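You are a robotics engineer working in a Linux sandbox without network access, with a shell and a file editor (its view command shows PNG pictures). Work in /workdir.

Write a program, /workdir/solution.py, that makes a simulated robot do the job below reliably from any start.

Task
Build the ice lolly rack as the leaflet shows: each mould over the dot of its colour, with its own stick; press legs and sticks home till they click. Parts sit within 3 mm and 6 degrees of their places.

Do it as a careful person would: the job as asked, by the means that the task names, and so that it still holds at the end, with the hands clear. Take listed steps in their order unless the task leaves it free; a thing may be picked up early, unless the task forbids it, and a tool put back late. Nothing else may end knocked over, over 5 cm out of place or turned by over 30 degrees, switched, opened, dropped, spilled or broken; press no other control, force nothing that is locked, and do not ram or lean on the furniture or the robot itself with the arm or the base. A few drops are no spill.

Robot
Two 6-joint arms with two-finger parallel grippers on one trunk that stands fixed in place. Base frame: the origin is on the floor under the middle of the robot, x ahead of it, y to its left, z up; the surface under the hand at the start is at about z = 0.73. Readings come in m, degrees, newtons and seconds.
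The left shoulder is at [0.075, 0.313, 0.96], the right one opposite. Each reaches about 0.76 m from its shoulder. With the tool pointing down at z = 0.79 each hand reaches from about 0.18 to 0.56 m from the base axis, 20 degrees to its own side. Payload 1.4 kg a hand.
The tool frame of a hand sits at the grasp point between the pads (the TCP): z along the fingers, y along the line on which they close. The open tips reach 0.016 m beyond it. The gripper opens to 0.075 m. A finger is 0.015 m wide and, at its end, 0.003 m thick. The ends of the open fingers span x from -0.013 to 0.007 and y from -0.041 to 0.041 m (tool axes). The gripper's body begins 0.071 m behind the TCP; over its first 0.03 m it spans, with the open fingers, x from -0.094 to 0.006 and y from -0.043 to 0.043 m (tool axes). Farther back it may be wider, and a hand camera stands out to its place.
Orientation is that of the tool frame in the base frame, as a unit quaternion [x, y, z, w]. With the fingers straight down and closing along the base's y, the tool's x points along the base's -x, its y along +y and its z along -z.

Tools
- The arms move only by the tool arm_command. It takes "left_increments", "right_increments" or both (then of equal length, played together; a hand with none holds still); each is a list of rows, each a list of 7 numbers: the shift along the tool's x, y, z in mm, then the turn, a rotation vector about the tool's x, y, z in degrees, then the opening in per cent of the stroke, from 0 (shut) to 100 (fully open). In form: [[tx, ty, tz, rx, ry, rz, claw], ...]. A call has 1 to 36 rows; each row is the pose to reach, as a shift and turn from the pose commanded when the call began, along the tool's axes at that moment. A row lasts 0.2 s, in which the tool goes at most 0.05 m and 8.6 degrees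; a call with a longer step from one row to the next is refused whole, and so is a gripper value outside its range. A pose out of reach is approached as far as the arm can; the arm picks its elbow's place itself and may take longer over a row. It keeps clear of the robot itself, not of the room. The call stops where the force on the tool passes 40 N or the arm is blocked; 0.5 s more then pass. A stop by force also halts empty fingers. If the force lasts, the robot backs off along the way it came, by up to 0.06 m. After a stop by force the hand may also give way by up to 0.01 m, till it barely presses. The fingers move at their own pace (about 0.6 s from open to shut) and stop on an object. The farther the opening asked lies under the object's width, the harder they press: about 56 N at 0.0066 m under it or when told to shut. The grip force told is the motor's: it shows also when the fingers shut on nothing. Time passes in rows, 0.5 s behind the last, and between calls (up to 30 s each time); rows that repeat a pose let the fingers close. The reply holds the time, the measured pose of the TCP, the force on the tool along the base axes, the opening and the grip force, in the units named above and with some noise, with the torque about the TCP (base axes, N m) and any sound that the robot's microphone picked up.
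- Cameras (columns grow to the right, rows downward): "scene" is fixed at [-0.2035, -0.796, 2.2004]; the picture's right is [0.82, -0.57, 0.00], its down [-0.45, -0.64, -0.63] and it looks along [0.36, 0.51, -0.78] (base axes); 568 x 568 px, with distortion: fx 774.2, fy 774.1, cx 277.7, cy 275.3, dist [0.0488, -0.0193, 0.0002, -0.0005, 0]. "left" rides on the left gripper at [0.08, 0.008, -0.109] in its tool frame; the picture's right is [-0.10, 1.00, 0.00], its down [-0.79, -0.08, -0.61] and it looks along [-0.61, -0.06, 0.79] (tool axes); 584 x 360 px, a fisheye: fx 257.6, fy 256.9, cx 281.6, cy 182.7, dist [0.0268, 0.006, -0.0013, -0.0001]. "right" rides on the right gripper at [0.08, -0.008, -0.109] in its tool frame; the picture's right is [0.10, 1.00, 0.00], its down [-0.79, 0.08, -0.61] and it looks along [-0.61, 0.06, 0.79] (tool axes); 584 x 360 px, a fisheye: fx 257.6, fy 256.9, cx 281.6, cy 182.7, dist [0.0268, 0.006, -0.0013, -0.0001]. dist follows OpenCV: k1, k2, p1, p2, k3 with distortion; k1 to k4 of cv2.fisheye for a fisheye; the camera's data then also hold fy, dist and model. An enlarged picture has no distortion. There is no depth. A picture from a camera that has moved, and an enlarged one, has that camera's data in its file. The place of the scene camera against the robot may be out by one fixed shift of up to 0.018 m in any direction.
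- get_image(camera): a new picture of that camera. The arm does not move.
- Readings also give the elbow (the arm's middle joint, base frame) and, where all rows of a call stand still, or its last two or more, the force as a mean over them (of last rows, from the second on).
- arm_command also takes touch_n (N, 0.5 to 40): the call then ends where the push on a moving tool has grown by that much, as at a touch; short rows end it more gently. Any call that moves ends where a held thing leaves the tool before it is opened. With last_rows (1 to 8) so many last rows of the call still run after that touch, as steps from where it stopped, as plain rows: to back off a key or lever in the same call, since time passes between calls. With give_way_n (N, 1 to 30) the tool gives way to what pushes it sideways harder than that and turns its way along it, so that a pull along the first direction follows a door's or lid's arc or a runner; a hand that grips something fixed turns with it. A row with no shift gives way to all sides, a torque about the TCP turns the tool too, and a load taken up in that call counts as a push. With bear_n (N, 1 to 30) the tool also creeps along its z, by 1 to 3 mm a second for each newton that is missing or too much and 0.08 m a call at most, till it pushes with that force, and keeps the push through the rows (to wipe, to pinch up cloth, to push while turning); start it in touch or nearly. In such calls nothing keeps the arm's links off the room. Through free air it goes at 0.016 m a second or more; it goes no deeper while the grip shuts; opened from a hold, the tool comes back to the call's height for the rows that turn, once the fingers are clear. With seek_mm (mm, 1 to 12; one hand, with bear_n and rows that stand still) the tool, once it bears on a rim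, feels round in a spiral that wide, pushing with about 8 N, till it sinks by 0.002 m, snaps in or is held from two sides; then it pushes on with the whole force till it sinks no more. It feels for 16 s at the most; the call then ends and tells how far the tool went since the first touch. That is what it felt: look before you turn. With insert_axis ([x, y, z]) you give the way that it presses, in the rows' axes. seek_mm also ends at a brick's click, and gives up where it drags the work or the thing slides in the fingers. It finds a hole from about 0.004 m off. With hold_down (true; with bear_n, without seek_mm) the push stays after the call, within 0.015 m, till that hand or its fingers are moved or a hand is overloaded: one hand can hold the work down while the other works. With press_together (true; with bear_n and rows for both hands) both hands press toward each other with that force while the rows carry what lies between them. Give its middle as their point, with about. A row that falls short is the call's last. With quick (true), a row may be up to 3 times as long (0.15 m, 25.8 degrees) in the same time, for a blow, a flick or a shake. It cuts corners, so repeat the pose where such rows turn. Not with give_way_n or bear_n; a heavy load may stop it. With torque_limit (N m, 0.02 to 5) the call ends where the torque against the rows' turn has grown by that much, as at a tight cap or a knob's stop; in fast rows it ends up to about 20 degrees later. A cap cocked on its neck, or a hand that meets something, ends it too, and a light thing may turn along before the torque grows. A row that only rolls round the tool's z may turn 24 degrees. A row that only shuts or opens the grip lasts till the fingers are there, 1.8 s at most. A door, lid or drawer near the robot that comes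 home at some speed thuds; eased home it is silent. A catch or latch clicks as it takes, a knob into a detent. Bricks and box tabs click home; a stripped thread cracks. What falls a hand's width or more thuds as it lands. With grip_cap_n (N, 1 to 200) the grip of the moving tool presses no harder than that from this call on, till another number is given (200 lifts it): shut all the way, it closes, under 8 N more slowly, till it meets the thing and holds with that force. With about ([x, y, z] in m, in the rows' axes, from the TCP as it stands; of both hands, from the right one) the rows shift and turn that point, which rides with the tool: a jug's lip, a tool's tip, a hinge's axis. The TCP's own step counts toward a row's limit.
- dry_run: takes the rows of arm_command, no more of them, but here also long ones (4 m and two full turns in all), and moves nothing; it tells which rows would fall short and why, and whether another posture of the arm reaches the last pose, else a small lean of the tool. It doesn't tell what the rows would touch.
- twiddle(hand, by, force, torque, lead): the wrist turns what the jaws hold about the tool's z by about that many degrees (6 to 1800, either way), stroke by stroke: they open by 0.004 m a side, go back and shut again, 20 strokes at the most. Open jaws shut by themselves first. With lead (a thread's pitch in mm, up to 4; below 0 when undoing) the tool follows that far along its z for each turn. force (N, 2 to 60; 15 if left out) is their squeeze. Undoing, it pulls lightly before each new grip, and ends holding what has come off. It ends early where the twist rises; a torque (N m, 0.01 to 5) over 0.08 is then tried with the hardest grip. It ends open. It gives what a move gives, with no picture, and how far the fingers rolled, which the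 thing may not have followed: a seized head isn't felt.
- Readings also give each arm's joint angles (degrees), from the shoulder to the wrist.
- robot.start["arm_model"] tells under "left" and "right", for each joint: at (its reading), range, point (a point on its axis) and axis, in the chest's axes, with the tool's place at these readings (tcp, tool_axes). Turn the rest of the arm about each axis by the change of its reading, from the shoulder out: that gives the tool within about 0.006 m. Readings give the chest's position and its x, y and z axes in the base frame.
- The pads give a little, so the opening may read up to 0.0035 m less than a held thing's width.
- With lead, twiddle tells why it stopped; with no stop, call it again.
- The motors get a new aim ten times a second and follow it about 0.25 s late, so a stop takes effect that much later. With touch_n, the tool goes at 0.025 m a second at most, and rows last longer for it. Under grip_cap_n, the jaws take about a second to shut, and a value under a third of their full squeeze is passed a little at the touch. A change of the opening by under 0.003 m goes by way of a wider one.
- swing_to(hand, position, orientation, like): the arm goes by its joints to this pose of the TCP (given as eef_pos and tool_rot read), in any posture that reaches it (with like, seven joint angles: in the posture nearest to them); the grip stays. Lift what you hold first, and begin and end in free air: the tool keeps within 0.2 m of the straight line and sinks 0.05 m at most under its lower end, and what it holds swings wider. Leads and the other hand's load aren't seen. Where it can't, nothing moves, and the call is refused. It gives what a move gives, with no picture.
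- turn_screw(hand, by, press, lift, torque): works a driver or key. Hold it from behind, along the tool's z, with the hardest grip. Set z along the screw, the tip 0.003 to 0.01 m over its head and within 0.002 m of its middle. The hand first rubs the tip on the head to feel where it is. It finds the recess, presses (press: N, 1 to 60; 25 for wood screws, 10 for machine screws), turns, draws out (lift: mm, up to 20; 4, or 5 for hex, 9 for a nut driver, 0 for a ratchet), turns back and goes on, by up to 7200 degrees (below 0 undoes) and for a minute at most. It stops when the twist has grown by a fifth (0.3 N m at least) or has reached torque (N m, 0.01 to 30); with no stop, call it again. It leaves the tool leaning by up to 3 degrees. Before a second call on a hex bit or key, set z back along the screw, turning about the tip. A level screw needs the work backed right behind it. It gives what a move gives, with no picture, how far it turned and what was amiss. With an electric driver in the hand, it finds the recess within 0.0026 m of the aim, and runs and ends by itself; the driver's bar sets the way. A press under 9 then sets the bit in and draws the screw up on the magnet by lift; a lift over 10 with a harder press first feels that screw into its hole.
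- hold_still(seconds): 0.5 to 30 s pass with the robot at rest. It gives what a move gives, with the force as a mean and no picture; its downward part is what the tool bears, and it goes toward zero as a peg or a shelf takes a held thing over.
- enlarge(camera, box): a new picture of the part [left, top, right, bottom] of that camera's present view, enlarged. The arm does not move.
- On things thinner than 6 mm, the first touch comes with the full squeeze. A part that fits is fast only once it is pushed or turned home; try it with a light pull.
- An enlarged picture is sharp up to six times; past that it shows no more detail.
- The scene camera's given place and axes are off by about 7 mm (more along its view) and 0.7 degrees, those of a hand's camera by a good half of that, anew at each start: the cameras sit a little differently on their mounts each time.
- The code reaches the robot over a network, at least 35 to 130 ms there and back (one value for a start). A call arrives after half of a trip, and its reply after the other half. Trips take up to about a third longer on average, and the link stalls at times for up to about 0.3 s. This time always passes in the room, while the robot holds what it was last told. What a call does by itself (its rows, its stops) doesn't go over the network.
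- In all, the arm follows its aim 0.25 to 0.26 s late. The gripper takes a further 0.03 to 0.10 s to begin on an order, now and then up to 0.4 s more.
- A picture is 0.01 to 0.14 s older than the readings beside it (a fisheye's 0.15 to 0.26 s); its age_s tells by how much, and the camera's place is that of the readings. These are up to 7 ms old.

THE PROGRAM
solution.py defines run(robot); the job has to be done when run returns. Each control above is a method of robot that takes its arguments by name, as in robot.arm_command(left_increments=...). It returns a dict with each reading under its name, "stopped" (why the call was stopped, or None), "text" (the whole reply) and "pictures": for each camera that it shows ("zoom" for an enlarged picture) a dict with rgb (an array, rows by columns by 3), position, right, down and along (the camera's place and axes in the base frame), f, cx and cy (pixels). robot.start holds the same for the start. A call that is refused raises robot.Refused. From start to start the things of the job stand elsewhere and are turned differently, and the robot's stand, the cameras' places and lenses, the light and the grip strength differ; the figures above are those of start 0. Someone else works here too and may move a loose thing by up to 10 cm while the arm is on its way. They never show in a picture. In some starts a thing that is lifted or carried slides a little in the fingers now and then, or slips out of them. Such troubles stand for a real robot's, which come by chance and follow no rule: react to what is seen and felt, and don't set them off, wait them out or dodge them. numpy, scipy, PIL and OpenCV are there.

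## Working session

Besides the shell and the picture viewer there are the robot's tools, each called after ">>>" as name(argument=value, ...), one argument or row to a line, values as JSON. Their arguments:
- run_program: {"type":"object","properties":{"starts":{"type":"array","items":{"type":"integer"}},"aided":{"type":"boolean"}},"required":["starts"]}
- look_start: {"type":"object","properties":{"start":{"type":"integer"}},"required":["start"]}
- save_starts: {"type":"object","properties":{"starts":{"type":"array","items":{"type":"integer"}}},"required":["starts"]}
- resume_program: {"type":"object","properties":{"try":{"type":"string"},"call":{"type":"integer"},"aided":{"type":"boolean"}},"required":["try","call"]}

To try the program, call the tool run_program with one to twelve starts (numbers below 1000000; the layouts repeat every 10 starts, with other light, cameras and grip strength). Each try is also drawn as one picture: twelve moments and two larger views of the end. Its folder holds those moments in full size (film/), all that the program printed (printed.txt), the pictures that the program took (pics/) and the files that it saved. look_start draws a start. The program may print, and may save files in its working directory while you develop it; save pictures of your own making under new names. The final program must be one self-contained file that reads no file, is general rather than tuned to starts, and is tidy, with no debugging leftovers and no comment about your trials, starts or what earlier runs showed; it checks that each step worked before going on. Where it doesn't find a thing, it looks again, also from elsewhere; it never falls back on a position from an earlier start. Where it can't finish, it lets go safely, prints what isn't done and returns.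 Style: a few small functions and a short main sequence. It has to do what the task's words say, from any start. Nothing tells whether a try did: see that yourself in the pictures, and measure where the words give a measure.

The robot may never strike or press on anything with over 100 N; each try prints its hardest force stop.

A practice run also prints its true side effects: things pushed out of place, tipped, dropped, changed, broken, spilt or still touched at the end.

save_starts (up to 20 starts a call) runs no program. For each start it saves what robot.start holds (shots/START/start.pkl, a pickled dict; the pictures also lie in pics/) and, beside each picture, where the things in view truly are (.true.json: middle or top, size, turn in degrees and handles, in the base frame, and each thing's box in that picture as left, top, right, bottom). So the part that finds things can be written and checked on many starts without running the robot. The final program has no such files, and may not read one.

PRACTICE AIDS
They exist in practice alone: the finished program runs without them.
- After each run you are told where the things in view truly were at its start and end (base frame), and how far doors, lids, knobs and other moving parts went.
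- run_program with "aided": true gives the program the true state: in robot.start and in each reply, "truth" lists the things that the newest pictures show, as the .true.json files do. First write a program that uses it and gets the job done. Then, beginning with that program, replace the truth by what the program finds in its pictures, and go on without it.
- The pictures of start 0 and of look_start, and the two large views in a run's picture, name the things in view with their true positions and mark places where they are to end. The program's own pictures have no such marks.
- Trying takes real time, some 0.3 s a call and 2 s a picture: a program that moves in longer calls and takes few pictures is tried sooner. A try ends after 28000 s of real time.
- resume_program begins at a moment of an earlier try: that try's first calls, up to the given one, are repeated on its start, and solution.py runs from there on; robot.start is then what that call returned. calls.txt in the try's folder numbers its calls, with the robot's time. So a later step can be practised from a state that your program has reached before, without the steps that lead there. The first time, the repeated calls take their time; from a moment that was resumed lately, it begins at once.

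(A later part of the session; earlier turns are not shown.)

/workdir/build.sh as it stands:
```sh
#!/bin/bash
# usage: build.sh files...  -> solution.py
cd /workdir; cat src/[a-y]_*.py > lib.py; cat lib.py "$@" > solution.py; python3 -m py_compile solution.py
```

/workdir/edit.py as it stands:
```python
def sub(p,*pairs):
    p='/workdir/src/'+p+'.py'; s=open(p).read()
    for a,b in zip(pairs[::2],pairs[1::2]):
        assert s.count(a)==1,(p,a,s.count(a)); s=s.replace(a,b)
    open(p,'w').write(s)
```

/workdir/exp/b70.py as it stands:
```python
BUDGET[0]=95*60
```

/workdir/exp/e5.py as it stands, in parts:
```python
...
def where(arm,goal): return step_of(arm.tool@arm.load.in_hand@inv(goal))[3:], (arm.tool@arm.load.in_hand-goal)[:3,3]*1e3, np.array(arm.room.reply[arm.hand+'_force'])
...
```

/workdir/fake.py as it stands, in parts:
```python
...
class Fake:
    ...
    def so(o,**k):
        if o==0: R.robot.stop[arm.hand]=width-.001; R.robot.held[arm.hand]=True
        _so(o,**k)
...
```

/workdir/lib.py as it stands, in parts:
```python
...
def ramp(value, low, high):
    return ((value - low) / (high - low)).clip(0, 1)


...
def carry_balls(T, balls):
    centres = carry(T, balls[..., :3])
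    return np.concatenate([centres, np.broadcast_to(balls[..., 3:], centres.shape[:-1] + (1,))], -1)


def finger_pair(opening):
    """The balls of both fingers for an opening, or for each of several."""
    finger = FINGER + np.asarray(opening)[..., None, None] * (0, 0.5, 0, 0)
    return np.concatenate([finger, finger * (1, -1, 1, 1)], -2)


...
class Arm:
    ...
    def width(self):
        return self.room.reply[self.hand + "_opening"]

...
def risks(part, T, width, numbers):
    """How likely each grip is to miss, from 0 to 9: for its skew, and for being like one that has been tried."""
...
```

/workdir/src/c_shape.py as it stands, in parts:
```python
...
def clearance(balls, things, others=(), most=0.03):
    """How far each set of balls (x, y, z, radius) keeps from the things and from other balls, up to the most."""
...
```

```bash
cd /workdir; cat src/i_plan.py src/g_room.py
```

```text
# ---------------------------------------------------------------- grips

HALF_TURNS = spin(2, [0, 180])
PAD_POINT = np.array([0.001, 0, 0.010])


def pad_points():
    """Points (x, z) on a finger's inner face, counted from the pad's point in mm, and how far they lie inside its firm part."""
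    x, z = lattice((-59, -39), (7, 15), 2).reshape(-1, 2).T
    inside = x - np.interp(z, (-38, -22, 16), (-56, -37, -3))
    margins = np.c_[np.minimum(inside - 2, 5 - x), np.where(z > -12, 13 - z, -1)]
    return (np.c_[x, z] - 1000 * PAD_POINT[::2])[inside >= 0], margins[inside >= 0]


def backed(T, by):
    """The tool pose T drawn back along the fingers."""
    return T @ pose((0, 0, -by))


class Grips:
    """The ways to grip a shape.

    A grip is seven numbers: the axis of closing (0 for y, 1 for x), which way round the hand is, the place of
    the pads on that face (two, in mm), the angle from which the fingers come, and two angles of skew.
    """

    def __init__(self, shape, random):
        self.shape, (self.pad, self.margins) = shape, pad_points()
        self.low = np.floor(1000 * shape.corners.min(0)).astype(int) - 3
        high = np.ceil(1000 * shape.corners.max(0)).astype(int) + 3
        solid = np.array([shape.distance(slab / 1000) < 1e-5 for slab in lattice(self.low, high, 1)])
        self.faces = [solid.sum(1), solid.sum(0)]
        spots = [(axis, *(cell + self.low[[axis, 2]])) for axis, face in enumerate(self.faces)
                 for cell in np.argwhere((face > 0) & (face < 64))]
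        axis, u, z = np.array(spots)[random.integers(len(spots), size=12000)].T
        numbers = np.c_[axis, random.integers(2, size=len(u)), u, z, random.uniform(0, 360, len(u)), 0 * u, 0 * u]
        T, width, cost = self.make(numbers)
        keep = np.flatnonzero(cost < 1.5)[:4000]
        for by in (0, 0.02, 0.05):
            keep = keep[clearance(hand_balls(backed(T[keep], by), width[keep] + 0.012), [(pose(), shape)]) > 0.002]
        self.numbers = numbers[keep]
        best = keep[np.argsort(cost[keep])]
        self.cell = np.array([0.1, 0.1, 400 * shape.radius, np.clip(200 * np.ptp(shape.corners[:, 2]), 4, 20), 16])
        best = best[thinned(numbers[best, :5], self.cell)]
        self.T, self.width, self.cost, self.shared = T[best], width[best], cost[best], {}

    def make(self, numbers):
        """The tool poses in the shape's frame, the widths gripped and the costs."""
        if len(numbers) > 1500:
            return map(np.concatenate, zip(*map(self.make, np.array_split(numbers, 2))))
        axis, flip, u, z, angle, roll, yaw = numbers.T
        square = shifted(spin(1, angle) @ spin(2, 180 * flip), np.c_[u, 0 * u, z] / 1000)
        covered = np.rint(self.pad @ np.swapaxes(square[:, :3:2, :3:2], 1, 2) + np.c_[u, z][:, None]).astype(int)
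        most, least = np.zeros((2,) + covered.shape[:2])
        for k, face in enumerate(self.faces):
            cells = tuple(np.moveaxis((covered[axis == k] - self.low[[k, 2]]).clip(0, np.array(face.shape) - 1), -1, 0))
            most[axis == k], least[axis == k] = ndimage.maximum_filter(face, 3)[cells], face[cells]
        width = most.max(1)
        touch = (least >= width[:, None] - 2) & (least > 0) & (self.margins >= 0).all(1)
        askew = width[:, None] / 2 * np.abs(np.radians(np.c_[yaw, roll]))
        beyond = np.where(touch, (askew[:, None] - self.margins).max(2), 9).min(1)
        count = touch.sum(1) + 1e-6
        spread = np.sqrt((touch @ (self.pad ** 2).sum(1) / count - ((touch @ self.pad / count[:, None]) ** 2).sum(1)).clip(0.01))
        lever = length((touch[..., None] * covered).sum(1) / count[:, None] / 1000 - (0, self.shape.middle[2]))
        skew = np.hypot(roll, yaw)
        cost = 2.5 / count + (0.5 + 2 * lever * self.shape.radius / 0.003) / spread + (skew / 25) ** 2 + (skew > 28) * 9 + (width > 63) * 9
        cost += 0.5 * beyond.clip(0)
        T = spin(2, 90 * axis) @ square @ spin(0, roll) @ spin(2, yaw) @ pose(-PAD_POINT)
        return T, (width - 0.5) / 1000, cost

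    def beside(self, grip, width):
        """The cost of each grip for a second hand, while one hand has the part by this grip."""
        key = grip.round(4).tobytes()
        if key not in self.shared:
            first = np.vstack([hand_balls(grip, width), hand_balls(grip, width + 0.011), hand_balls(backed(grip, 0.025), width + 0.011)])
            free, space = np.arange(len(self.T)), np.full(len(self.T), 0.012)
            for by, wider in ((0, 0.011), (0, 0), (0.025, 0.011)):
                second = hand_balls(backed(self.T[free], by), self.width[free] + wider)
                space[free] = np.minimum(space[free], clearance(second, [], first, 0.012))
                free = free[space[free] > 0.003]
            self.shared[key] = np.where(space > 0.003, 1.5 + self.cost + 0.005 / space.clip(0.003), 99)
        return self.shared[key]


def opening_for(width, numbers):
    return np.minimum(width + 0.011 + 0.0005 * np.hypot(numbers[..., 5], numbers[..., 6]), STROKE)


def tightness(spare, space):
    """The cost of a posture near the joints' ends or near an obstacle; over 10 where it can't be taken."""
    lack = (1.5 - spare).clip(0) / 3 + (0.001 - space).clip(0) * 1000
    return np.where(lack > 0, 10 + lack, (3 / spare.clip(1) + 0.003 / space.clip(0.001) - 0.3).clip(0))


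def pose_costs(arm, T, opening, things):
    """The cost of each of several tool poses."""
    q, spare = arm.solve(T)
    space, able = np.full(len(T), -0.03), np.flatnonzero(spare > -20)
    if len(able):
        balls = arm.balls(q[able], np.broadcast_to(opening, len(T))[able])
        space[able] = np.minimum(clearance(balls, things + arm.room.stand, most=0.015), arm.guard_room(q[able]) - 0.001)
    return tightness(spare, space) + ramp(q[:, 2], 60, 30)


def place_costs(arm, part, grips, width, held=False):
    """For each of the part's two ways round and each grip, the cost of putting it in its place.

    A grip that is only planned must have some room to spare; from one that is held, the part may slide the last bit.
    """
    costs, things = [], arm.room.things(part)
    short = part.kind.drop if held else min(part.kind.drop - 0.0015, 0)
    for turn in HALF_TURNS:
        T = shifted(part.goal @ turn @ grips, short * Z)
        cost = 0.8 * (1 + T[:, 2, 2]) + pose_costs(arm, T, width + 0.008, things)
        for other, opening in ((shifted(T, (part.kind.entry + 0.02) * Z), width), (backed(T, 0.04), width + 0.008)):
            able = cost < 10
            more = pose_costs(arm, other[able], np.broadcast_to(opening, len(T))[able], things)
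            cost[able] += np.where(more < 10, 0.3 * more, more)
        costs.append(cost)
    return np.array(costs)


def held_costs(arm):
    """The cost of putting the load in its place as it is held, for each of its two ways round."""
    return place_costs(arm, arm.load, inv(arm.in_hand)[None], np.array([arm.width + 0.001]), held=True)[:, 0]


def risks(part, T, width, numbers):
    """How likely each grip is to miss, from 0 to 9: for its skew, and for being like one that has been tried."""
    roll, yaw = numbers[:, 5:].T
    risk = (width * np.radians(np.hypot(roll, yaw)) / 0.007).clip(0, 1.6) ** 2 + 4 * ramp(np.hypot(roll, 0.7 * yaw), 15, 23)
    for far, angle in (gap(other, T) for other in part.tried):
        risk += 2 * np.exp(-(far / 0.008) ** 2 - (angle / 12) ** 2)
    return risk.clip(0, 9)


def pick_grips(arm, part, things, rounds=1):
    """Grips with which the arm can take hold of the part, and their costs, cheapest first."""
    grips, random = part.kind.grips, arm.room.random
    tried = np.tile(grips.numbers, (3, 1))
    tried[len(grips.numbers):, 5:] = random.normal(0, 12, (2 * len(grips.numbers), 2))
    numbers, costs = np.zeros((0, 7)), np.zeros(0)
    for scale in np.repeat((1.5, 1.5, 1, 1, 0.6, 0.6, 0.3), rounds):
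        T, width, cost = grips.make(tried)
        T, spare = part.pose @ T, arm.solve(part.pose @ T)[1]
        keep = np.flatnonzero((cost < 5) & (spare > -20) & (T[:, 2, 2] < 0.3))[:2500]
        if not len(keep):
            break
        opening = opening_for(width[keep], tried[keep])
        cost = cost[keep] + pose_costs(arm, T[keep], opening, things + [(part.pose, part.shape)])
        cost += risks(part, T[keep], width[keep], tried[keep]) * ramp(cost, 10, 0)
        numbers, costs = np.vstack([numbers, tried[keep]]), np.r_[costs, cost]
        order = np.argsort(costs)
        order = order[np.sort(thinned(numbers[order, :5], grips.cell))][:400]
        numbers, costs = numbers[order], costs[order]
        tried = numbers[np.minimum(*random.integers(min(len(numbers), 90), size=(2, 500)))]
        tried = tried + scale * random.normal(size=tried.shape) * (0, 0, 2, 2, 5, 5, 5)
    return numbers, costs


def onward_costs(arm, part):
    """The cost of bringing the part to its place once the arm has it, for each grip, with one handover at the most."""
    grips = part.kind.grips
    own, others = (place_costs(hand, part, grips.T, grips.width).min(0) for hand in (arm, arm.other))
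    best = np.argsort(others + grips.cost)[:120:3]
    passed = [grips.beside(grips.T[k], grips.width[k]) - grips.cost + grips.cost[k] + others[k] for k in best]
    return np.minimum(own, np.min(passed, 0))


def meeting(giver, grip, width):
    """A pose in the air at which the giver's load can be taken with a grip, or None."""
    room, taker, part = giver.room, giver.other, giver.load
    places = carry(room.robot_pose, room.random.uniform((0.2, -0.22, 0.86), (0.46, 0.22, 1.08), (3, len(ANY_TURNS), 3)))
    poses = shifted(ANY_TURNS, places)[places[..., 0] > -0.15]
    ends = [(giver, inv(giver.in_hand), 0), (taker, grip, 0), (taker, grip, 0.06), (giver, inv(giver.in_hand), 0.05)]
    for arm, T, by in ends:
        poses = poses[arm.solve(backed(poses @ T, by))[1] > 5]
    postures = [arm.solve(backed(poses @ T, by)) for arm, T, by in ends]
    cost = sum(3 / spare + ramp(q[:, 2], 60, 30) for q, spare in postures) + 4 * poses[:, 2, 3]
    cost += length(postures[0][0] - giver.q) / 300 + ramp(np.abs(carry(inv(part.goal), poses[:, :3, 3])[:, 0]), 0.1, 0.06)
    things = room.things(part)
    for k in np.argsort(cost)[:150]:
        given, taken, coming, going = (arm.balls(q[k], wide) for (arm, _, _), (q, _), wide in zip(
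            ends, postures, np.array([giver.width, width, width, giver.width]) + 0.011))
        bodies = np.vstack([given, taken, coming, going, carry_balls(poses[k], part.shape.balls)])
        apart = min(clearance(a[None, 2 * len(FINGER):], [], b[2 * len(FINGER):])[0] for a, b in ((given, taken), (given, coming), (going, taken)))
        if apart > 0.015 and clearance(bodies[None], things + room.stand)[0] > 0.025:
            return poses[k]


# ---------------------------------------------------------------- the workplace

class Room:
    """The robot, its arms and the parts, all in the frame that the rack's base has at the start."""

    def __init__(self, robot):
        self.robot, self.reply, self.random = robot, robot.start, np.random.default_rng(0)
        self.robot_pose, self.fixed, self.parts, self.snaps, self.pops = pose(), [], [], 0, 0
        self.arms = [Arm(self, hand) for hand in SIDE]
        self.place_stand()

    def place_stand(self):
        """Place the robot's stand by where the hands truly are when they read as pointing down before it."""
        read = [inverse(arm.hand, pose((0.35, 0.28 * SIDE[arm.hand], 0.9)) @ POINTING_DOWN)[0] for arm in self.arms]
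        left, right = (arm.tool_at(q + arm.slack(q, arm.errors))[:3, 3] for arm, q in zip(self.arms, read))
        x, y, _ = left - right
        self.stand = [(pose((left + right) / 2, (0, 0, np.degrees(np.arctan2(-x, y)))) @ pose((-0.35, 0, -0.9)), STAND)]

    def call(self, name, **arguments):
        try:
            reply = getattr(self.robot, name)(**arguments)
        except self.robot.Refused as refusal:
            raise Trouble(f"{name} was refused: {refusal}") from refusal
        self.reply = {**self.reply, **reply}
        heard = " ".join(line for line in reply["text"].splitlines() if line.startswith("heard"))
        self.snaps, self.pops = self.snaps + heard.count("snap"), self.pops + heard.count("pop")
        return self.reply

    @property
    def missing_clicks(self):
        """How many of the parts in place have not clicked, or have popped out again."""
        return sum(part.done and part.kind.clicks for part in self.parts) - self.snaps + self.pops

    def things(self, *but):
        """Everything that stands in the room or is held, as (pose, shape)."""
        for arm in self.arms:
            if arm.load:
                arm.load.pose = arm.tool @ arm.in_hand
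        return self.fixed + [(part.pose, part.shape) for part in self.parts if part.pose is not None and part not in but]

    def move_rack(self, change):
        """Shift the base and all that sits on it, keeping it level."""
        base = change @ self.parts[0].pose
        for part in self.parts:
            if part.done:
                part.pose = pose(base[:3, 3], (0, 0, turn_of(base)[2])) @ part.seat

    def move_board(self, change):
        """Shift the board with its woodwork and the loose parts on it."""
        self.fixed = [(change @ T, shape) for T, shape in self.fixed[:len(GROUND + WOODWORK)]] + PALE_THINGS
        for part in self.parts:
            if not part.done and part.pose is not None and abs(part.pose[1, 3]) < 0.43:
                part.pose = change @ part.pose


def base_in(view, low, high, degrees):
    """The pose of the base in a picture, how much of its outline shows there, and how sure the pose is."""
    starts = guesses(BASE, "white", [view], spin(2, np.arange(-degrees, degrees + 1, 3)), low, high, 8)
    starts = [T @ pose((0, y, 0)) for y in (0, 0.03, -0.03) for T in starts]
    return best_fit(BASE, "white", starts, [view], [25, 25, 25, 6, 6, 6], reaches=(0.008, 0.016))


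def find_base(room):
    """Put the room's frame on the base, looking from several places if need be."""
    room.fixed = [(pose(), Shape([box((0, 1000), (-1000, 1000), (600, 860))]))]
    for x, y in ((0.33, 0.0), (0.3, 0.15), (0.38, 0.07)):
        for arm in room.arms:
            with contextlib.suppress(Trouble):
                arm.other.park()
                arm.travel(arm.solve(pose((x, y * SIDE[arm.hand], 1.02)) @ spin(1, -20) @ POINTING_DOWN)[0])
                T, score, *_ = base_in(arm.look(), (0.25, -0.3, 0.75), (0.65, 0.3, 0.75), 45)
                note("find base", score)
                if score > 0.7:
                    room.robot_pose = inv(pose((*T[:2, 3], 0.758), (0, 0, turn_of(T)[2])))
                    room.fixed = GROUND + WOODWORK + PALE_THINGS + UNSEEN_PARTS
                    room.place_stand()
                    return
    raise Trouble("the rack's base is not to be seen")


def sight_base(arm, wider):
    """Look at the base from where the hand is, and add that to the arm's calibration."""
    view = arm.look(BASE.corners + wider * np.sign(BASE.corners))
    match = best_fit(BASE, "white", [pose()], [view], [25, 25, 25, 6, 6, 6], reaches=(0.008, 0.016))
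    if match.score < 0.9:
        match = better(match, base_in(view, (-0.06, -0.06, -0.009), (0.06, 0.06, -0.009), 12))
    note("sight", arm.hand, match.score, step_of(match.pose))
    if match.score > 0.75:
        doubt = match.doubt + np.diag([0, 0, 0.2, 0.05, 0.05, 0.05]) ** 2
        arm.sightings.append((arm.geared, inv(match.pose) @ view.T, np.linalg.cholesky(inv(doubt)).T))
        arm.calibrate()
        arm.white = np.median(sample(view.smooth, view.pixels(carry(match.pose, ring((75, 255), 8, 0)[0]))[None])[0], 0)


def calibrate_arm(arm, count=11):
    """Look at the base from postures that differ as much as can be."""
    arm.other.park()
    tried = []
    while len(arm.sightings) < count:
        known = len(arm.sightings) > 2
        q, _ = arm.lookouts(np.zeros(3), (0.24, 0.36), 0.06 if known else 0.09, 0.6 if known else 0.9)
        if not len(q) or len(tried) > 2 * count:
            raise Trouble(f"the {arm.hand} camera does not get enough good pictures of the base")
        tried.append(q[cdist(q, tried).min(1).argmax() if known else length(q - arm.q).argmin() if not tried
                       else np.abs(cdist(q, tried).min(1) - 50).argmin()])
        with contextlib.suppress(Trouble):
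            arm.travel(tried[-1], 0.06)
            sight_base(arm, 0.015 if known else 0.04)


def survey(arm):
    """Pictures from above of the arm's half of the table."""
    arm.other.park()
    arm.set_opening(0.004)
    views = []
    for k, y in enumerate((0.03, 0.22, 0.4) if arm.hand == "left" else (-0.05, -0.23, -0.41, -0.59)):
        for x in (-0.11, 0.05, 0.2)[::(-1) ** k]:
            middle = np.array([x, y, BOARD_Z / 1000])
            q, eyes = arm.lookouts(middle, (0.28, 0.34), 0.04, 0.45)
            if len(q):
                with contextlib.suppress(Trouble):
                    arm.travel(q[np.argmin(length(q - arm.q) / 600 + length(unit(eyes - middle) - Z))], 0.04)
                    views.append(arm.look())
    return views


def dot_colours(views):
    """The colours of the dots on the base, from its +y end on."""
    dots = np.array([[[(DOT_X + dx, y + dy, 0) for dx in (-2, 0, 2) for dy in (-2, 0, 2)] for y in HOLE_Y]]) / 1000
    votes = np.array([evidence(colour, showing(views, np.zeros(3), 0.45), dots)[0].mean(1) for colour in COLOURS])
    return [list(COLOURS)[k] for k in linear_sum_assignment(-votes.T)[1]]
```

```bash
cd /workdir; cat src/f_arm.py src/m_main.py
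```

```text
# ---------------------------------------------------------------- one arm, placed in the room by its own camera

class Trouble(Exception):
    """A step that did not work."""


class NoWay(Trouble):
    """A move that can't be planned."""


class Snag(Trouble):
    """A move that something was in the way of."""


STROKE, PLAY, MOST_LAG = 0.075, 0.1, 0.09
# An arm's errors: six joint offsets, six joints' give under weight, the shoulder's pose and the camera's pose.
USUAL_ERRORS = np.r_[[0] * 6, 0, 0.045, 0.025, 0.35, 0.7, 0.7, 0, 0, 0, 0, -1, 0, [0] * 6]
ERROR_SPREAD = np.r_[1, 1, 1, 3, 3, 3, 0.01, 0.01, 0.01, 0.08, 0.12, 0.3, 30, 30, 10, 0.7, 0.7, 5, [4] * 3, [0.4] * 3]


class Arm:
    def __init__(self, room, hand):
        self.room, self.hand = room, hand
        self.errors, self.sightings, self.white = USUAL_ERRORS, [], np.full(3, 230, np.float32)
        self.opening, self.load, self.in_hand = STROKE, None, None
        start = room.robot.start
        self.aim, self.swivel = tool_of(hand, start), joints_of(hand, start)[0]
        self.mount = inv(self.aim) @ camera_of(start["pictures"][hand])
        self.fisheye = View(start["pictures"][hand], pose())

    # ---- where the arm is

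    @property
    def read(self):
        """The joint angles as the motors tell them."""
        reply = self.room.reply
        return (joints_of(self.hand, reply) + inverse(self.hand, tool_of(self.hand, reply))[0]) / 2

    @property
    def geared(self):
        """The angles read, but for the first joint, which trails its motor by the play of its gear."""
        return np.r_[self.swivel, self.read[1:]]

    def slack(self, q, errors):
        """What the joints' errors, their give and their play add to the angles."""
        torques = weight_torques(self.hand, q)
        return errors[:6] + errors[6:12] * torques + PLAY * np.tanh(torques / 0.05) * (0, 0, 0, 1, 1, 0)

    def footing(self, errors):
        """The robot's frame in the room, as this arm's shoulder has it."""
        shoulder = pose(SHOULDER[self.hand])
        return self.room.robot_pose @ shoulder @ nudge(errors[12:18]) @ inv(shoulder)

    def camera_at(self, read, errors):
        return self.footing(errors) @ forward(self.hand, read + self.slack(read, errors)) @ self.mount @ nudge(errors[18:])

    @property
    def q(self):
        """The true joint angles, with what the gears give under the arm's weight and its push."""
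        read = self.read
        return self.geared + self.slack(read, self.errors) - self.errors[6:12] * (inverse(self.hand, self.aim)[0] - read) / JOINT_GIVE

    @property
    def tool(self):
        return self.tool_at(self.q)

    @property
    def width(self):
        return self.room.reply[self.hand + "_opening"]

    def tool_at(self, q):
        return self.footing(self.errors) @ forward(self.hand, q)

    def solve(self, T):
        """The joint angles for tool poses in the room, and how many degrees they have to spare."""
        return inverse(self.hand, inv(self.footing(self.errors)) @ T, self.errors[:6])

    def calibrate(self):
        """Fit the arm's errors to all the camera poses from which it has seen the base."""
        read, seen, weight = (np.array(column) for column in zip(*self.sightings))

        def misses(x):
            off = step_of(self.camera_at(read, USUAL_ERRORS + x * ERROR_SPREAD) @ inv(seen))
            return np.r_[(weight @ off[..., None]).ravel(), x]

        x = least_squares(misses, (self.errors - USUAL_ERRORS) / ERROR_SPREAD, loss="soft_l1", f_scale=3).x
        self.errors = USUAL_ERRORS + x * ERROR_SPREAD

    def balls(self, q=None, opening=None):
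        """The arm's body as balls, for one posture or several."""
        q = self.q if q is None else q
        frames = self.footing(self.errors) @ np.array(link_frames(self.hand, q))
        fingers = finger_pair(self.width if opening is None else opening)
        return np.concatenate([carry_balls(frames[-1], fingers), carry_balls(frames[-1], np.vstack([PALM, CAMERA[self.hand]]))]
                              + [carry_balls(frames[k], balls) for k, balls in LINK_BALLS.items()], -2)

    @property
    def other(self):
        return next(arm for arm in self.room.arms if arm is not self)

    def room_for(self, q, most=0.03):
        """How far the arm and what it holds keep from everything else in these postures."""
        balls = self.balls(q, max(self.opening, self.width))
        if self.load:
            balls = np.concatenate([balls, carry_balls(self.tool_at(q) @ self.in_hand, self.load.shape.balls)], -2)
        return clearance(balls, self.room.things(self.load) + self.room.stand, self.other.balls(), most)

    def guard_room(self, q):
        """How far the hand keeps from the stand as the robot's own guard reckons it: by the readings, and as if wide open."""
        read = forward(self.hand, q - self.slack(q, self.errors))
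        return clearance(hand_balls(read, STROKE + 0.008), [(pose(), STAND)], most=0.02)

    def spare(self, T):
        """What tool poses have to spare: degrees to the joints' ends, or mm to the robot's guard."""
        q, spare = self.solve(T)
        if (spare > 0).any():
            spare[spare > 0] = np.minimum(spare[spare > 0], 1000 * self.guard_room(q[spare > 0]))
        return spare

    # ---- moves

    def command(self, aims):
        """Send the motors through poses of the tool that lie a row apart."""
        claw = 100 * np.clip(self.opening / STROKE, 0, 1)
        for k in range(0, len(aims), 18):
            rows = [[round(float(value), 3) for value in (*row, claw)] for row in step_of(inv(self.aim) @ aims[k:k + 18])]
            reply = self.room.call("arm_command", **{self.hand + "_increments": rows})
            self.aim = self.aim @ nudge(rows[-1][:6])
            way, end = inverse(self.hand, aims[k:k + 18])[0][:, 0], self.read[0]
            for angle in (*way[np.abs(way - end) > 0.5], end):
                self.swivel = np.clip(self.swivel, angle - PLAY, angle + PLAY)
            if reply["stopped"] or "out of reach" in reply["text"]:
                note("STOPPED", self.hand, reply["stopped"], self.width)
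                self.take_aim()
                if self.load and self.opening == 0 and (self.width < 0.001 or "left the tool" in reply["text"]):
                    self.lose()
                if reply["stopped"]:
                    raise Snag(f"the {self.hand} arm was stopped: {reply['stopped']}")
                raise NoWay(f"the {self.hand} arm falls short")

    def take_aim(self):
        """Count the next moves from where the arm is, so that it keeps the lag that it has."""
        self.aim = tool_of(self.hand, self.room.reply)

    def lose(self):
        """Note that the load has fallen, and look for it under the hand next."""
        part, self.load = self.load, None
        T = self.tool @ self.in_hand
        part.pose, part.score = shifted(T, -carry(T, part.shape.middle) * Z), 0.0
        raise Trouble(f"the {part.name} has left the hand")

    def follow(self, postures):
        """Go through postures that lie a row apart."""
        aims = forward(self.hand, postures - self.slack(postures - self.slack(postures, self.errors), self.errors))
        self.command(np.vstack([line(a, b, 0.045, 8.4) for a, b in zip([self.aim, *aims], [*aims, aims[-1]])]))

    def trace(self, poses, step=0.01):
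        """Move the tool straight from pose to pose."""
        corners = [self.tool, *poses]
        self.follow(self.solve(np.vstack([line(a, b, step) for a, b in zip(corners, corners[1:])]))[0])

    def settle(self, T, within):
        """Make up for the joints' friction, so that the tool gets to a pose. Tells if nothing is in its way."""
        lag = pose()
        for tries_left in range(7, -1, -1):
            miss, aim, force = gap(self.tool, T)[0], self.aim, length(self.room.reply[self.hand + "_force"])
            self.take_aim()
            lag = inv(self.aim) @ aim @ lag
            if miss < max(within, 0.0045 - 0.0009 * tries_left):
                break
            if not tries_left or length(lag[:3, 3]) > (0.008 if force > 9 else 0.021):
                note("held up", miss, force, length(lag[:3, 3]), tries_left)
                self.aim = self.aim @ lag
                self.trace([self.tool])
                return miss < 0.0045
            self.trace([T])
        return True

    def thread(self, poses, step=0.036):
        """Move the tool from pose to pose, the more exactly the less room it has. Tells if nothing was in its way."""
        for T in np.vstack([line(a, b, step, 90) for a, b in zip([self.tool, *poses], poses)]):
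            self.trace([T], 0.008)
            if not self.settle(T, max(0.5 * self.room_for(self.solve(T[None])[0])[0], 0.0012)):
                return False
        return True

    def push(self, T, point, force, rows):
        """Aim so far beyond the pose T that, held up there, a point of the tool's frame pushes with a force."""
        q, aim = self.solve(T)[0], inverse(self.hand, self.aim)[0]
        beyond = (JOINT_GIVE + self.errors[6:12]) * push_torques(self.hand, q, point, force @ self.footing(self.errors)[:3, :3])
        beyond /= max(gap(self.tool_at(q + beyond), T)[0] / MOST_LAG, 1)
        self.follow(np.linspace(aim + self.slack(aim, self.errors), q + beyond, rows + 1)[1:])

    def set_opening(self, opening):
        self.opening = min(opening, STROKE)
        with contextlib.suppress(NoWay):
            self.command(np.array([self.aim] * 3))

    def sweep(self, a, b):
        """Postures, a row apart, along the straight way of the joints."""
        way = np.linspace(a, b, int(np.abs(b - a).max()) + 2)
        far, angle = gap(*(forward(self.hand, part) for part in (way[:-1], way[1:])))
        rows = np.r_[0, np.cumsum(np.maximum(far / 0.028, angle / 7).clip(0.1))]
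        share = np.interp(np.linspace(0, rows[-1], int(rows[-1]) + 2), rows, np.linspace(0, 1, len(way)))
        return a + share[1:, None] * (b - a)

    def route(self, goal, margin):
        """Postures that lead to the goal without touching anything, by two turning points at the most."""
        start = self.q
        ends = np.array([start, goal])
        end_room, end_place = self.room_for(ends, margin), self.tool_at(ends)[:, :3, 3]
        end_spare = self.spare(self.tool_at(ends)).min()

        def clear(a, b):
            way = np.linspace(a, b, 2 * len(self.sweep(a, b)) + 1)
            poses = self.tool_at(way)
            least = np.minimum((end_room - 0.003 + 0.15 * cdist(poses[:, :3, 3], end_place)).min(1), margin)
            return all(self.spare(poses) > min(end_spare - 0.5, 2)) and all(self.room_for(way, margin) >= least)

        if clear(start, goal):
            return [goal]
        random = self.room.random
        points = np.linspace(start, goal, 600) + random.normal(size=(600, 6)) * random.uniform(5, 45, (600, 1))
        points = points[self.solve(self.tool_at(points))[1] > 5]
        points = points[(self.room_for(points, margin) >= margin) & (points > JOINT_MIN + 8).all(1)
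                        & (points < JOINT_MAX - 8).all(1) & (points[:, 2] > 30)]
        firsts, lasts = [], []
        for point in points[np.argsort(cdist(points, ends).sum(1))][:120]:
            first, last = clear(start, point), clear(point, goal)
            if first and last:
                return [point, goal]
            firsts, lasts = firsts + [point] * first, lasts + [point] * last
        for first, last in sorted(((a, b) for a in firsts for b in lasts), key=lambda ab: length(ab[0] - ab[1]))[:80]:
            if clear(first, last):
                return [first, last, goal]
        raise NoWay(f"the {self.hand} arm finds no free way")

    def travel(self, goal, margin=0.02):
        """Go through free air to a posture, and back again over a stretch on which something holds the arm."""
        corners = [self.q] + self.route(goal, margin)
        way = np.vstack([corners[0]] + [self.sweep(a, b) for a, b in zip(corners, corners[1:])])
        for k in range(0, len(way) - 1, 17):
            stretch = way[k:k + 18]
            self.follow(stretch[1:])
            if gap(self.tool, self.tool_at(stretch[-1]))[0] > 0.018:
                self.follow(stretch[::-1])
                self.take_aim()
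                raise Snag(f"something holds the {self.hand} arm back")
        self.take_aim()

    def park(self):
        goal = np.array([55 * SIDE[self.hand], -20, 100, 80, 0, 0.0])
        if np.abs(self.q - goal).max() > 10:
            self.travel(goal)

    # ---- looking

    def look(self, points=None):
        """A picture by the hand's camera: all of it, or enlarged round some points."""
        self.room.call("hold_still", seconds=0.5)
        if points is None:
            picture = self.room.call("get_image", camera=self.hand)["pictures"][self.hand]
        else:
            pixels, size = self.fisheye.lens(carry(inv(self.camera_at(self.geared, self.errors)), points)), self.fisheye.size
            low, high = pixels.min(0).clip(0, size - 60), pixels.max(0)
            frame = [int(value) for value in (*low, *high.clip(low + 60, size))]
            picture = self.room.call("enlarge", camera=self.hand, box=frame)["pictures"]["zoom"]
        return self.view_of(picture)

    def sees(self, points):
        """Whether most of the points lie in the camera's field."""
        pixels = self.fisheye.lens(carry(inv(self.camera_at(self.geared, self.errors)), points))
        return ((pixels > 0) & (pixels < self.fisheye.size)).all(1).mean() > 0.6

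    def view_of(self, picture):
        return View(picture, self.camera_at(self.geared, self.errors), np.vstack([self.balls(), self.other.balls()]), self.white)

    def lookouts(self, middle, distances, margin, steepness, stray=0.0):
        """Free postures with the camera aimed at a point past the fingers, and the camera's places.

        stray is how far to the sides of the picture the point may be.
        """
        random, turns = self.room.random, np.tile(ANY_TURNS, (3, 1, 1))
        sight = unit(CLEAR_SIGHT + stray * random.uniform(-1, 1, (len(turns), 3)) * (0.3, 1, 0))
        sight = (turns[:, :3, :3] @ sight[..., None])[..., 0]
        turns, sight = (column[sight[:, 2] < -steepness] for column in (turns, sight))
        eyes = middle - sight * random.uniform(*distances, (len(turns), 1))
        q, spare = self.solve(shifted(turns, eyes - turns[:, :3, :3] @ self.mount[:3, 3]))
        keep = random.permutation(np.flatnonzero(spare > 6))[:600]
        keep = keep[self.room_for(q[keep], margin) >= margin] if len(keep) else keep
        return q[keep], eyes[keep]


ANY_TURNS = np.array([pose(turn=R) for R in Rotation.random(9000, 1).as_matrix()])
CLEAR_SIGHT = unit(np.array([-0.28, 0, 1]))


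# ---------------------------------------------------------------- the job

def take_stock(room):
    """Calibrate the arms, read the dots and find the parts. Returns the steps of the leaflet."""
    find_base(room)
    views = []
    for arm in room.arms:
        calibrate_arm(arm)
        room.place_stand()
        views += survey(arm)
    steps = leaflet_steps(dot_colours(views))
    room.fixed, room.parts = GROUND + WOODWORK + PALE_THINGS, sum(steps, [])
    find_parts(room, views)
    note([(part.name, round(float(part.score), 2)) for part in room.parts])
    dump(room, "surveyed")
    return steps


def bring(room, part):
    """Take a part from wherever it is to its place, and see that it sits there."""
    arm = next((arm for arm in room.arms if arm.load is part), None)
    if arm is None:
        locate(room, part)
        part.done = rise(part, part.pose) < (np.inf if part.shape is STICK else 0.0025)
    if not part.done:
        arm = arm or fetch(room, part)
        dump(room, "held " + part.name)
        put_in(ready_hand(arm))
    part.pose = part.goal
    if part.shape is STICK and not part.clicked:
        secure(room)
    confirm(room, part)
    dump(room, "done " + part.name)


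def get_clear(room, keep):
    """After a step that failed, bring the hands into free air, and lay down what they hold unless it is to be kept."""
    for arm in sorted(room.arms, key=lambda arm: arm.load is not None):
        with contextlib.suppress(Trouble):
            if arm.load and (arm.load.done or arm.other.load):
                let_go(arm)
            elif arm.room_for(arm.q[None], 0.02)[0] < 0.012:
                withdraw(arm)
            if arm.load and not keep:
                put_down(arm)


@contextlib.contextmanager
def going_on(room, part=None):
    """Go on after a step that makes trouble, and count that against the part."""
    try:
        yield
    except Trouble as trouble:
        print(f"{trouble}.")
        note("TROUBLE", trouble)
        snag = bool(part) and isinstance(trouble, Snag)
        rack = [(other.pose, other.shape) for other in room.parts if other.done]
        aside = snag and all(clearance(arm.balls()[None], rack, most=0.1)[0] > 0.06 for arm in room.arms)
        if part:
            part.failures, part.snags = part.failures + 1, part.snags + snag
        get_clear(room, keep=bool(part) and part.failures % 3 > 0)
        if aside:
            with contextlib.suppress(Trouble):
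                find_board(room)


def do_step(room, parts):
    """Fit the parts of one step. One that makes trouble is tried again, after the others unless it is in a hand."""
    waiting = [part for part in parts if part.onto and part.onto.done and not part.done]
    while waiting:
        part = waiting.pop(0)
        note("=====", part.name, part.failures)
        with going_on(room, part):
            bring(room, part)
        if part.failures < 14 and not part.done:
            waiting.insert(0 if any(arm.load for arm in room.arms) else len(waiting), part)


def review(room):
    """Look the rack over, and see to each mould without a stick and each stick that does not show in its place."""
    covered = [part.onto for part in room.parts if part.done]
    for arm in room.arms:
        doubtful = [part for part in room.parts if part.done and part.look in COLOURS and part not in covered
                    and part.seat[1, 3] * SIDE[arm.hand] > 0]
        with going_on(room):
            if doubtful:
                arm.other.park()
                views = list(islice(close_views(arm, np.vstack([part.shape.points(part.goal) for part in doubtful]), steepness=0.3), 3))
                doubtful = [part for part in doubtful if seen_rise(room, part, views) > leeway(part)]
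        for part in doubtful:
            with going_on(room):
                confirm(room, part)


def build(room, steps):
    """Go through the leaflet, as far as the parts in place allow."""
    for step in steps:
        do_step(room, step)
        if step is steps[-1]:
            review(room)
        secure(room)
        if not (any if step[0].look in COLOURS else all)(part.done for part in step):
            break


def report(room):
    missing = [part.name for part in room.parts if not (part.done and part.seen_home)] if room.parts else ["all parts"]
    print("Not in place: " + ", ".join(missing) + "." if missing else "All parts are in place.")
    if room.missing_clicks > 0:
        print(f"{room.missing_clicks} of the legs and sticks did not click home.")


def run(robot):
    room = Room(robot)
    with going_on(room):
        steps = take_stock(room)
        build(room, steps)
        if room.missing_clicks > 0 or not all(part.done for part in room.parts):
            build(room, steps)
    get_clear(room, keep=False)
    for arm in room.arms:
        with going_on(room):
            arm.park()
    report(room)
```

```bash
cd /workdir; cat src/d_model.py; cat t79.py t80.py dev2.py edit.py fake.py
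```

```text
# ---------------------------------------------------------------- the parts, the furniture and the robot's body

HOLE_Y = [100, 60, 20, -20, -60, -100]
DOT_X, SLOT_Y = -37.9, 137
BOARD_Z, TABLE_Z = -17, -28

# The room's frame lies in the middle of the rack base's top face, with x across it and the dots on the side of -x.
BASE = Shape([Block(-17, 0, (91.7, 303.6), radius=12.5)],
             rims=[ring((91.7, 303.6), 12.5, 0)],
             holes=[ring((58.4, 242.3), 7.7, 0)] + [ring((37, 9.1), 1, 0, (0, y)) for y in (SLOT_Y, -SLOT_Y)]
             + [ring((9.6, 9.6), 4.8, 0.5, (DOT_X, y)) for y in HOLE_Y])
PLATE = Shape([Block(-6, 0, (56, 298), radius=8.5)],
              rims=[ring((56, 298), 8.5, 0)],
              holes=[ring((40.7, 25.1), 5, 0, (0, y)) for y in HOLE_Y]
              + [ring((21.3, 9.7), 1, 0, (0, y)) for y in (SLOT_Y, -SLOT_Y)])
PAN = Shape([Block(0, 23, (56, 240), radius=7)], rims=[ring((56, 240), 7, 23)])
LEG = Shape([Block(-12, 0, (36, 8), radius=1), Block(0, 70, (56, 8), radius=1), Block(70, 84, (20, 8), radius=1)])
MOULD = Shape([Block(-65, -63, (32, 16), (34, 18), radius=6), Block(-63, 0, (34, 18), (40, 23.6), radius=6.5),
               Block(0, 2.4, (48, 30), radius=7), Block(2.4, 15, (39.8, 23.9), radius=6)])
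STICK = Shape([Block(-58, -5.8, (11.9, 2.6), radius=0.8), Block(-5.8, 0, (33, 17), radius=4),
               Block(0, 2.8, (46, 28), radius=7), Block(2.8, 36.3, (20, 9.6), radius=4),
               Block(36.3, 37.8, (20, 9.6), (18, 7.6), radius=3.5)])


def wooden_rack(x, side):
    posts = [box(x, sorted(side * np.array(y)), (BOARD_Z, 48)) for y in ((164, 170), (421, 427))]
    rails = [box(edge, sorted((side * 164, side * 427)), (39, 48)) for edge in ((x[0], x[0] + 8), (x[1] - 8, x[1]))]
    return posts + rails


GROUND = [(pose(), Shape([box((-230, 900), (-790, 900), (-80, TABLE_Z)), box((-190, 152), (-432, 432), (-40, BOARD_Z))]))]
WOODWORK = [(pose(), Shape(wooden_rack((77, 123), -1) + wooden_rack((74, 126), 1)
                           + [Block(BOARD_Z, -3, (62, 9), at=(-80, y + side)) for y in (255, 335) for side in (9.5, -9.5)]
                           + [Block(BOARD_Z, -3, (12, 28), at=(x, y)) for y in (255, 335) for x in (-105, -55)]
                           + [Block(BOARD_Z, -5, (70, 10), at=(-125, y)) for y in (120, -120)]))]
BASKETS = Shape([Block(TABLE_Z, 31, (360, 226), (386, 250), 14, (12, 602)), box((-150, 190), (510, 700), (31, 50)),
                 box((380, 700), (-350, 350), (TABLE_Z, 70)), box((200, 380), (-210, 210), (TABLE_Z, 30))])
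LEAFLET = (pose((0.16, 0, TABLE_Z / 1000), (0, 30, 0)), Shape([box((0, 15), (-212, 212), (0, 315))]))
PALE_THINGS = [(pose(), BASKETS), LEAFLET]
UNSEEN_PARTS = [(pose(), Shape([box((-200, 350), (-700, 600), (TABLE_Z, 85))]))]
STAND = Shape([box((-200, 160), (-425, 425), (785, 870)), box((-60, 60), (-60, 60), (870, 1700))])


def row_of_balls(a, b, radius):
    count = int(length(np.subtract(a, b)) / (1.5 * radius) + 1.8)
    return np.c_[np.linspace(a, b, count), np.full(count, radius)] / 1000


def finger_balls():
    """The finger on the side of +y, with the grip shut."""
    rows = []
    for z in (14.4, 11.5, 8, 4, -1, -7, -14, -22, -31, -41, -52):
        r = np.interp(z, (-50, -10, 16), (12.5, 4.5, 1.5))
        back = np.interp(z, (-50, -38, -22, 16), (-97, -56, -37, -3))
        rows.append(row_of_balls((7 - r, r, z), (back + r, r, z), r))
    return np.vstack(rows)


FINGER = finger_balls()
PALM = np.vstack([row_of_balls((-3, y, -75), (-89, y, -75), 14) for y in (-33, -11, 11, 33)]
                 + [row_of_balls((-44, 0, -100), (-44, 0, -190), 32), row_of_balls((-84, 0, -97), (-84, 0, -97), 20)])
CAMERA = {hand: np.vstack([row_of_balls((-10, 0, -124), (70, 7 * side, -124), 8), [(*TCP_TO_CAMERA + 0.009 * side * Y, 0.018)]])
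          for hand, side in SIDE.items()}
LINK_BALLS = {1: row_of_balls((0, 0, 110), (0, 0, 264), 50), 2: row_of_balls((0, 0, 55), (245, 0, 60), 48),
              4: row_of_balls((-10, 0, 0), (80, 0, 0), 37)}


def carry_balls(T, balls):
    centres = carry(T, balls[..., :3])
    return np.concatenate([centres, np.broadcast_to(balls[..., 3:], centres.shape[:-1] + (1,))], -1)


def finger_pair(opening):
    """The balls of both fingers for an opening, or for each of several."""
    finger = FINGER + np.asarray(opening)[..., None, None] * (0, 0.5, 0, 0)
    return np.concatenate([finger, finger * (1, -1, 1, 1)], -2)


def hand_balls(T, opening):
    """The balls of either gripper alone."""
    return np.concatenate([carry_balls(T, finger_pair(opening)), carry_balls(T, np.vstack([PALM, *CAMERA.values()]))], -2)
from dev2 import *
import fake
def opts(run,name,top=4):
    room=state(run,'surveyed'); room.robot.start=room.reply
    room.robot=fake.Fake(room.robot.start,room); room.robot.held={}; room.reply=room.robot.reply(); fake.R=room
    part=[p for p in room.parts if p.name==name][0]
    for p in room.parts:
        if p.shape in (PAN,LEG,PLATE) or (p.shape is MOULD and (part.shape is STICK or p is not part and not(p.look=='purple'))): p.done=True; p.pose=p.goal
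    part.failures=1; part.snags=0; seen=[]
    def pu(arm,part,numbers,rub):
        if rub or len(seen)>=top: return False
        things=room.things(part)
        (grip, square), (width, _), _ = part.kind.grips.make(numbers * np.array([[1] * 7, [1] * 5 + [0] * 2]))
        T=part.pose@grip
        a=way_out(arm, T, opening_for(width,numbers), things + [(part.pose, part.shape)]); b=way_out(arm,T,width,things,carry_balls(inv(grip), part.shape.balls))
        seen.append('%s %.1f [%s] w%.0f%s%s'%(arm.hand[0],last[2],' '.join('%d'%round(x) for x in numbers),width*1e3,' NOIN'*(a is None),' NOLIFT'*(b is None))); return False
    def nt(*a,**k):
        nonlocal last; last=a
    last=None; lib.pick_up=pu; lib.note=nt
    try: fetch(room,part)
    except Trouble: pass
    print(run,name,' | '.join(seen),flush=True)
if __name__=='__main__':
  for a in sys.argv[1:]:
    L,name=a.split(':')
    for run in ('025_start8'+L,'026_start9'+L): opts(run,name.replace('_',' '))
from t79 import *
def why(run,name,hand,numbers):
    room=state(run,'surveyed'); part=[p for p in room.parts if p.name==name][0]; arm=room.arms[hand]
    for p in room.parts:
        if p.shape in (PAN,LEG,PLATE) or (p.shape is MOULD and (part.shape is STICK or p is not part and not(p.look=='purple'))): p.done=True; p.pose=p.goal
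    numbers=np.array(numbers,float); things=room.things(part)
    (grip, square), (width, _), _ = part.kind.grips.make(numbers * np.array([[1] * 7, [1] * 5 + [0] * 2]))
    T=part.pose@grip; q,sp=arm.solve(T); op=opening_for(width,numbers)
    print(run,name,step_of(part.pose),'q',q,'spare',sp,'z',T[:3,2])
    B=arm.balls(q,op)
    for nm,th in [('ground',GROUND),('wood',WOODWORK),('pale',PALE_THINGS),('self',[(part.pose,part.shape)])]+[(p.name,[(p.pose,p.shape)]) for p in room.parts if p is not part and p.pose is not None]:
        c=clearance(B[:,None],th); 
        if c.min()<.02: print('   ',nm,'%.1f'%(c.min()*1e3),carry(inv(T),B[c.argmin(),:3])*1e3)
    for nm,way in (('back',-T[:3,2]),('up',Z),('backup',unit(Z-T[:3,2]))):
        Ts=shifted(T,np.array([0,.005,.012,.03,.06])[:,None]*way); q,sp=arm.solve(Ts)
        print('   ',nm,sp.round(1),(1e3*clearance(arm.balls(q,op),things[1:]+[(part.pose,part.shape)])).round(1),(1e3*clearance(carry_balls(Ts@inv(grip),part.shape.balls),things[1:])).round(1))
why('026_start91','blue mould',0,[1,1,7,-12,319,-3,1])
why('026_start91','blue mould',0,[1,1,11,-14,318,-2,-2])
why('026_start93','orange mould',0,[1,0,4,-29,245,-12,3])
why('026_start91','orange stick',1,[1,0,11,0,221,7,3])
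from dev import *
import lib, io, re, time
exec(open('/workdir/exp/devlog.py').read().split("def restore")[0].replace("LOG=open('log.txt','w')","LOG=sys.stdout"))
exec("def restore"+open('/workdir/exp/devlog.py').read().split("def restore")[1].split("_run=run")[0])
class R0:
    Refused=RuntimeError; n=0; t0=0
def state(run,pat,k=0):
    f=sorted(glob.glob(f'/workdir/runs/{run}/state_*{pat}*.pkl'))[k]; return restore(R0(),f)
def sub(p,*pairs):
    p='/workdir/src/'+p+'.py'; s=open(p).read()
    for a,b in zip(pairs[::2],pairs[1::2]):
        assert s.count(a)==1,(p,a,s.count(a)); s=s.replace(a,b)
    open(p,'w').write(s)
"""offline kinematic stand-in: perception stubbed, planning real"""
import sys, os, time, pickle, traceback
sys.path.insert(0,'/workdir')
import lib
from dev import *
T0=time.time()
class Fake:
    Refused=RuntimeError
    def __init__(s,start,room): s.start=start; s.room=room; s.n=0; s.t=0; s.aim={h:tool_of(h,start) for h in SIDE}; s.open={h:.075 for h in SIDE}; s.stop={h:0 for h in SIDE}; s.pics=0; s.text=''
    def reply(s):
        r=dict(stopped=None,text=s.text,t=s.t); s.text=''
        for h,T in s.aim.items():
            q,sp=inverse(h,T); sg=-SIDE[h]
            if sp<-2: print('   !!! joint limit',h,q,sp)
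            r[h+'_eef_pos']=T[:3,3]; r[h+'_tool_rot']=Rotation.from_matrix(T[:3,:3]).as_quat(); r[h+'_opening']=max(s.open[h],s.stop[h]); r[h+'_force']=np.zeros(3)
            r[h+'_joint angles']=[sg*q[0],q[1],0,q[2],q[3],90+sg*q[4],sg*q[5]]
        s.n+=1; return r
    def arm_command(s,**k):
        for h in SIDE:
            rows=k.get(h+'_increments')
            if rows:
                P=np.array([np.eye(4)]+[nudge(r[:6]) for r in rows]); far,ang=gap(P[:-1],P[1:])
                assert far.max()<=.05 and ang.max()<=8.6 and len(rows)<=36,(far,ang)
                s.aim[h]=s.aim[h]@P[-1]; s.open[h]=rows[-1][6]/100*.075; s.t+=.2*len(rows)+.65
                if s.open[h]>s.stop[h]+.002 and s.open[h]>0 and getattr(s,'held',{}).get(h): s.stop[h]=0; s.held[h]=False
        return s.reply()
    def hold_still(s,seconds): s.t+=seconds+.15; return s.reply()
def note(*a,view=None,draw=()):
    f=lambda x: '%.4g'%x if isinstance(x,float) else str(x)
    if a[0]=='  press on': R.snaps+=1
    if a[0] in('in hand','watch','onto','pre-grasp','sits','inspect','gripped','board'): return
    print('#%d t%.0f c%.0f'%(R.robot.n,R.robot.t,time.time()-T0),*map(f,a),flush=True)
def show(tag,arm):
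    if tag.startswith('press') and not arm.load.clicked: arm.room.snaps+=arm.load.kind.clicks*(arm.room.random.random()>MISS)
MISS=float(os.environ.get('MISS',0))
lib.note=note; lib.show=show; lib.dump=lambda *a:None
def look(self,points=None):
    self.room.call('hold_still',seconds=.5); self.room.robot.pics+=1; self.room.robot.n+=1
    v=View.__new__(View); v.T=self.camera_at(self.read,self.errors); v.size=np.array([584,360]); v.f=self.fisheye.f; v.centre=self.fisheye.centre; v.dist=self.fisheye.dist; return v
Arm.look=look
lib.fit=lambda shape,look,T,views,*a,**k:Match(T,.95,np.eye(6)*1e-2 if len(views)>1 else np.eye(6)*9)
lib.guesses=lambda *a,**k:[]
lib.outline=None
def push(self,T,point,force,rows):
    if force[2]<-.9 and self.load: T=held_at(self,np.zeros(3))
    self.follow(np.linspace(self.q,self.solve(T)[0],rows+1)[1:])
Arm.push=push
_grasp=lib.grasp
def grasp(arm,part,grip,width,*a):
    _so=arm.set_opening
    def so(o,**k):
        if o==0: R.robot.stop[arm.hand]=width-.001; R.robot.held[arm.hand]=True
        _so(o,**k)
    arm.set_opening=so
    try: return _grasp(arm,part,grip,width,*a)
    finally: del arm.set_opening
lib.grasp=grasp
def setup(i):
    global R
    import dev2
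    room=dev2.state('024_start7%d'%i,'surveyed'); room.robot.start=room.reply
    for p in room.parts:
        p.snags=0
        if p.pose is None: print('   not found',p.name)
    room.robot=Fake(room.robot.start,room); room.robot.held={}; room.reply=room.robot.reply(); R=room
    return room
if __name__=='__main__':
  for i in map(int,sys.argv[1:]):
    room=setup(i); print('LAYOUT',i); T0=time.time()
    try: build(room,room.steps)
    except Exception: traceback.print_exc(file=sys.stdout)
    print('END',i,[p.name for p in room.parts if not p.done],'calls',room.robot.n,'pics',room.robot.pics,'t',round(room.robot.t),'cpu',round(time.time()-T0),flush=True)
```

```bash
cd /workdir; cat > /tmp/e1.py <<'EOF'
from edit import sub
sub('i_plan',
'''def pick_grips(arm, part, things, rounds=1):''',
'''def pinch_costs(T, width, things):
    """The cost of each grip for having something else between the fingers as they shut; over 10 where that is so."""
    fingers = np.concatenate([finger_pair(share * width) for share in (0.3, 1)], -2)
    space = clearance(carry_balls(T, fingers), things, most=0.005)
    return np.where(space < 0, 10 - 1000 * space, 0)


def pick_grips(arm, part, things, rounds=1):''',
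'''        cost += risks(part, T[keep], width[keep], tried[keep]) * ramp(cost, 10, 0)
''',
'''        cost = np.maximum(cost, pinch_costs(T[keep], width[keep], things))
        cost += risks(part, T[keep], width[keep], tried[keep]) * ramp(cost, 10, 0)
''')
EOF
PYTHONPATH=. python3 /tmp/e1.py; grep -n "def clearance" -A32 src/c_shape.py; grep -n "def ramp" -A4 src/*.py; ./build.sh exp/devlog.py exp/b70.py; export OMP_NUM_THREADS=1; (time python3 t79.py 3:orange_mould) 2>&1 & (time python3 t79.py 8:orange_mould) 2>&1; wait
```

```text
128:def clearance(balls, things, others=(), most=0.03):
129-    """How far each set of balls (x, y, z, radius) keeps from the things and from other balls, up to the most."""
130-    if balls.size > 200000:
131-        return np.concatenate([clearance(half, things, others, most) for half in np.array_split(balls, 2)])
132-    flat = balls.reshape(-1, 4)
133-    centre, reach = flat[:, :3], flat[:, 3:] + most
134-    lows, highs, free = (centre - reach).T.copy(), (centre + reach).T.copy(), np.full(len(flat), most)
135-
136-    def within(low, high):
137-        return np.flatnonzero(((highs > low[:, None]) & (lows < high[:, None])).all(0))
138-
139-    for back, solid, low, high in solids_near(things, lows.min(1), highs.max(1)):
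140-        i = within(low, high)
141-        free[i] = np.minimum(free[i], solid.distance(carry(back, centre[i])) - flat[i, 3])
142-    for k in range(0, len(others), 25):
143-        group = others[k:k + 25]
144-        i = within((group[:, :3] - group[:, 3:]).min(0), (group[:, :3] + group[:, 3:]).max(0))
145-        free[i] = np.minimum(free[i], (cdist(centre[i], group[:, :3]) - group[:, 3]).min(1) - flat[i, 3])
146-    return free.reshape(balls.shape[:-1]).min(-1)
147-
148-
149-def hidden(things, eye, points, grow=0.0015):
150-    """Which points lie behind one of the things."""
151-    behind = np.zeros(len(points), bool)
152-    span = np.vstack([points, eye])
153-    for back, solid, _, _ in solids_near(things, span.min(0), span.max(0)):
154-        behind |= solid.crossed(carry(back, eye), carry(back, points), grow)
155-    return behind
156-
157-
158-def shaded(balls, eye, points):
159-    """Which points lie behind one of the balls."""
160-    ways = points - eye
src/b_view.py:77:def ramp(value, low, high):
src/b_view.py-78-    return ((value - low) / (high - low)).clip(0, 1)
src/b_view.py-79-
src/b_view.py-80-
src/b_view.py-81-def likeness(rgb, look):
025_start83 orange mould 
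025_start88 orange mould l 10.8 [1 1 13 3 320 2 17] w48
026_start93 orange mould l 11.6 [1 0 4 16 249 19 -6] w38 | l 12.5 [1 0 10 -30 217 26 -8] w36 | l 13.0 [1 1 8 15 301 -27 4] w38 | l 14.0 [1 1 9 14 295 -25 10] w38

real	0m15.646s
user	0m15.069s
sys	0m0.415s
026_start98 orange mould l 7.7 [1 1 -6 -67 329 -11 10] w34 | l 8.4 [0 0 -10 -44 16 20 -6] w20 | l 8.5 [0 0 -11 -42 376 20 -7] w20 | l 9.1 [1 1 10 -8 341 -4 21] w38

real	0m20.493s
user	0m20.042s
sys	0m0.355s
```

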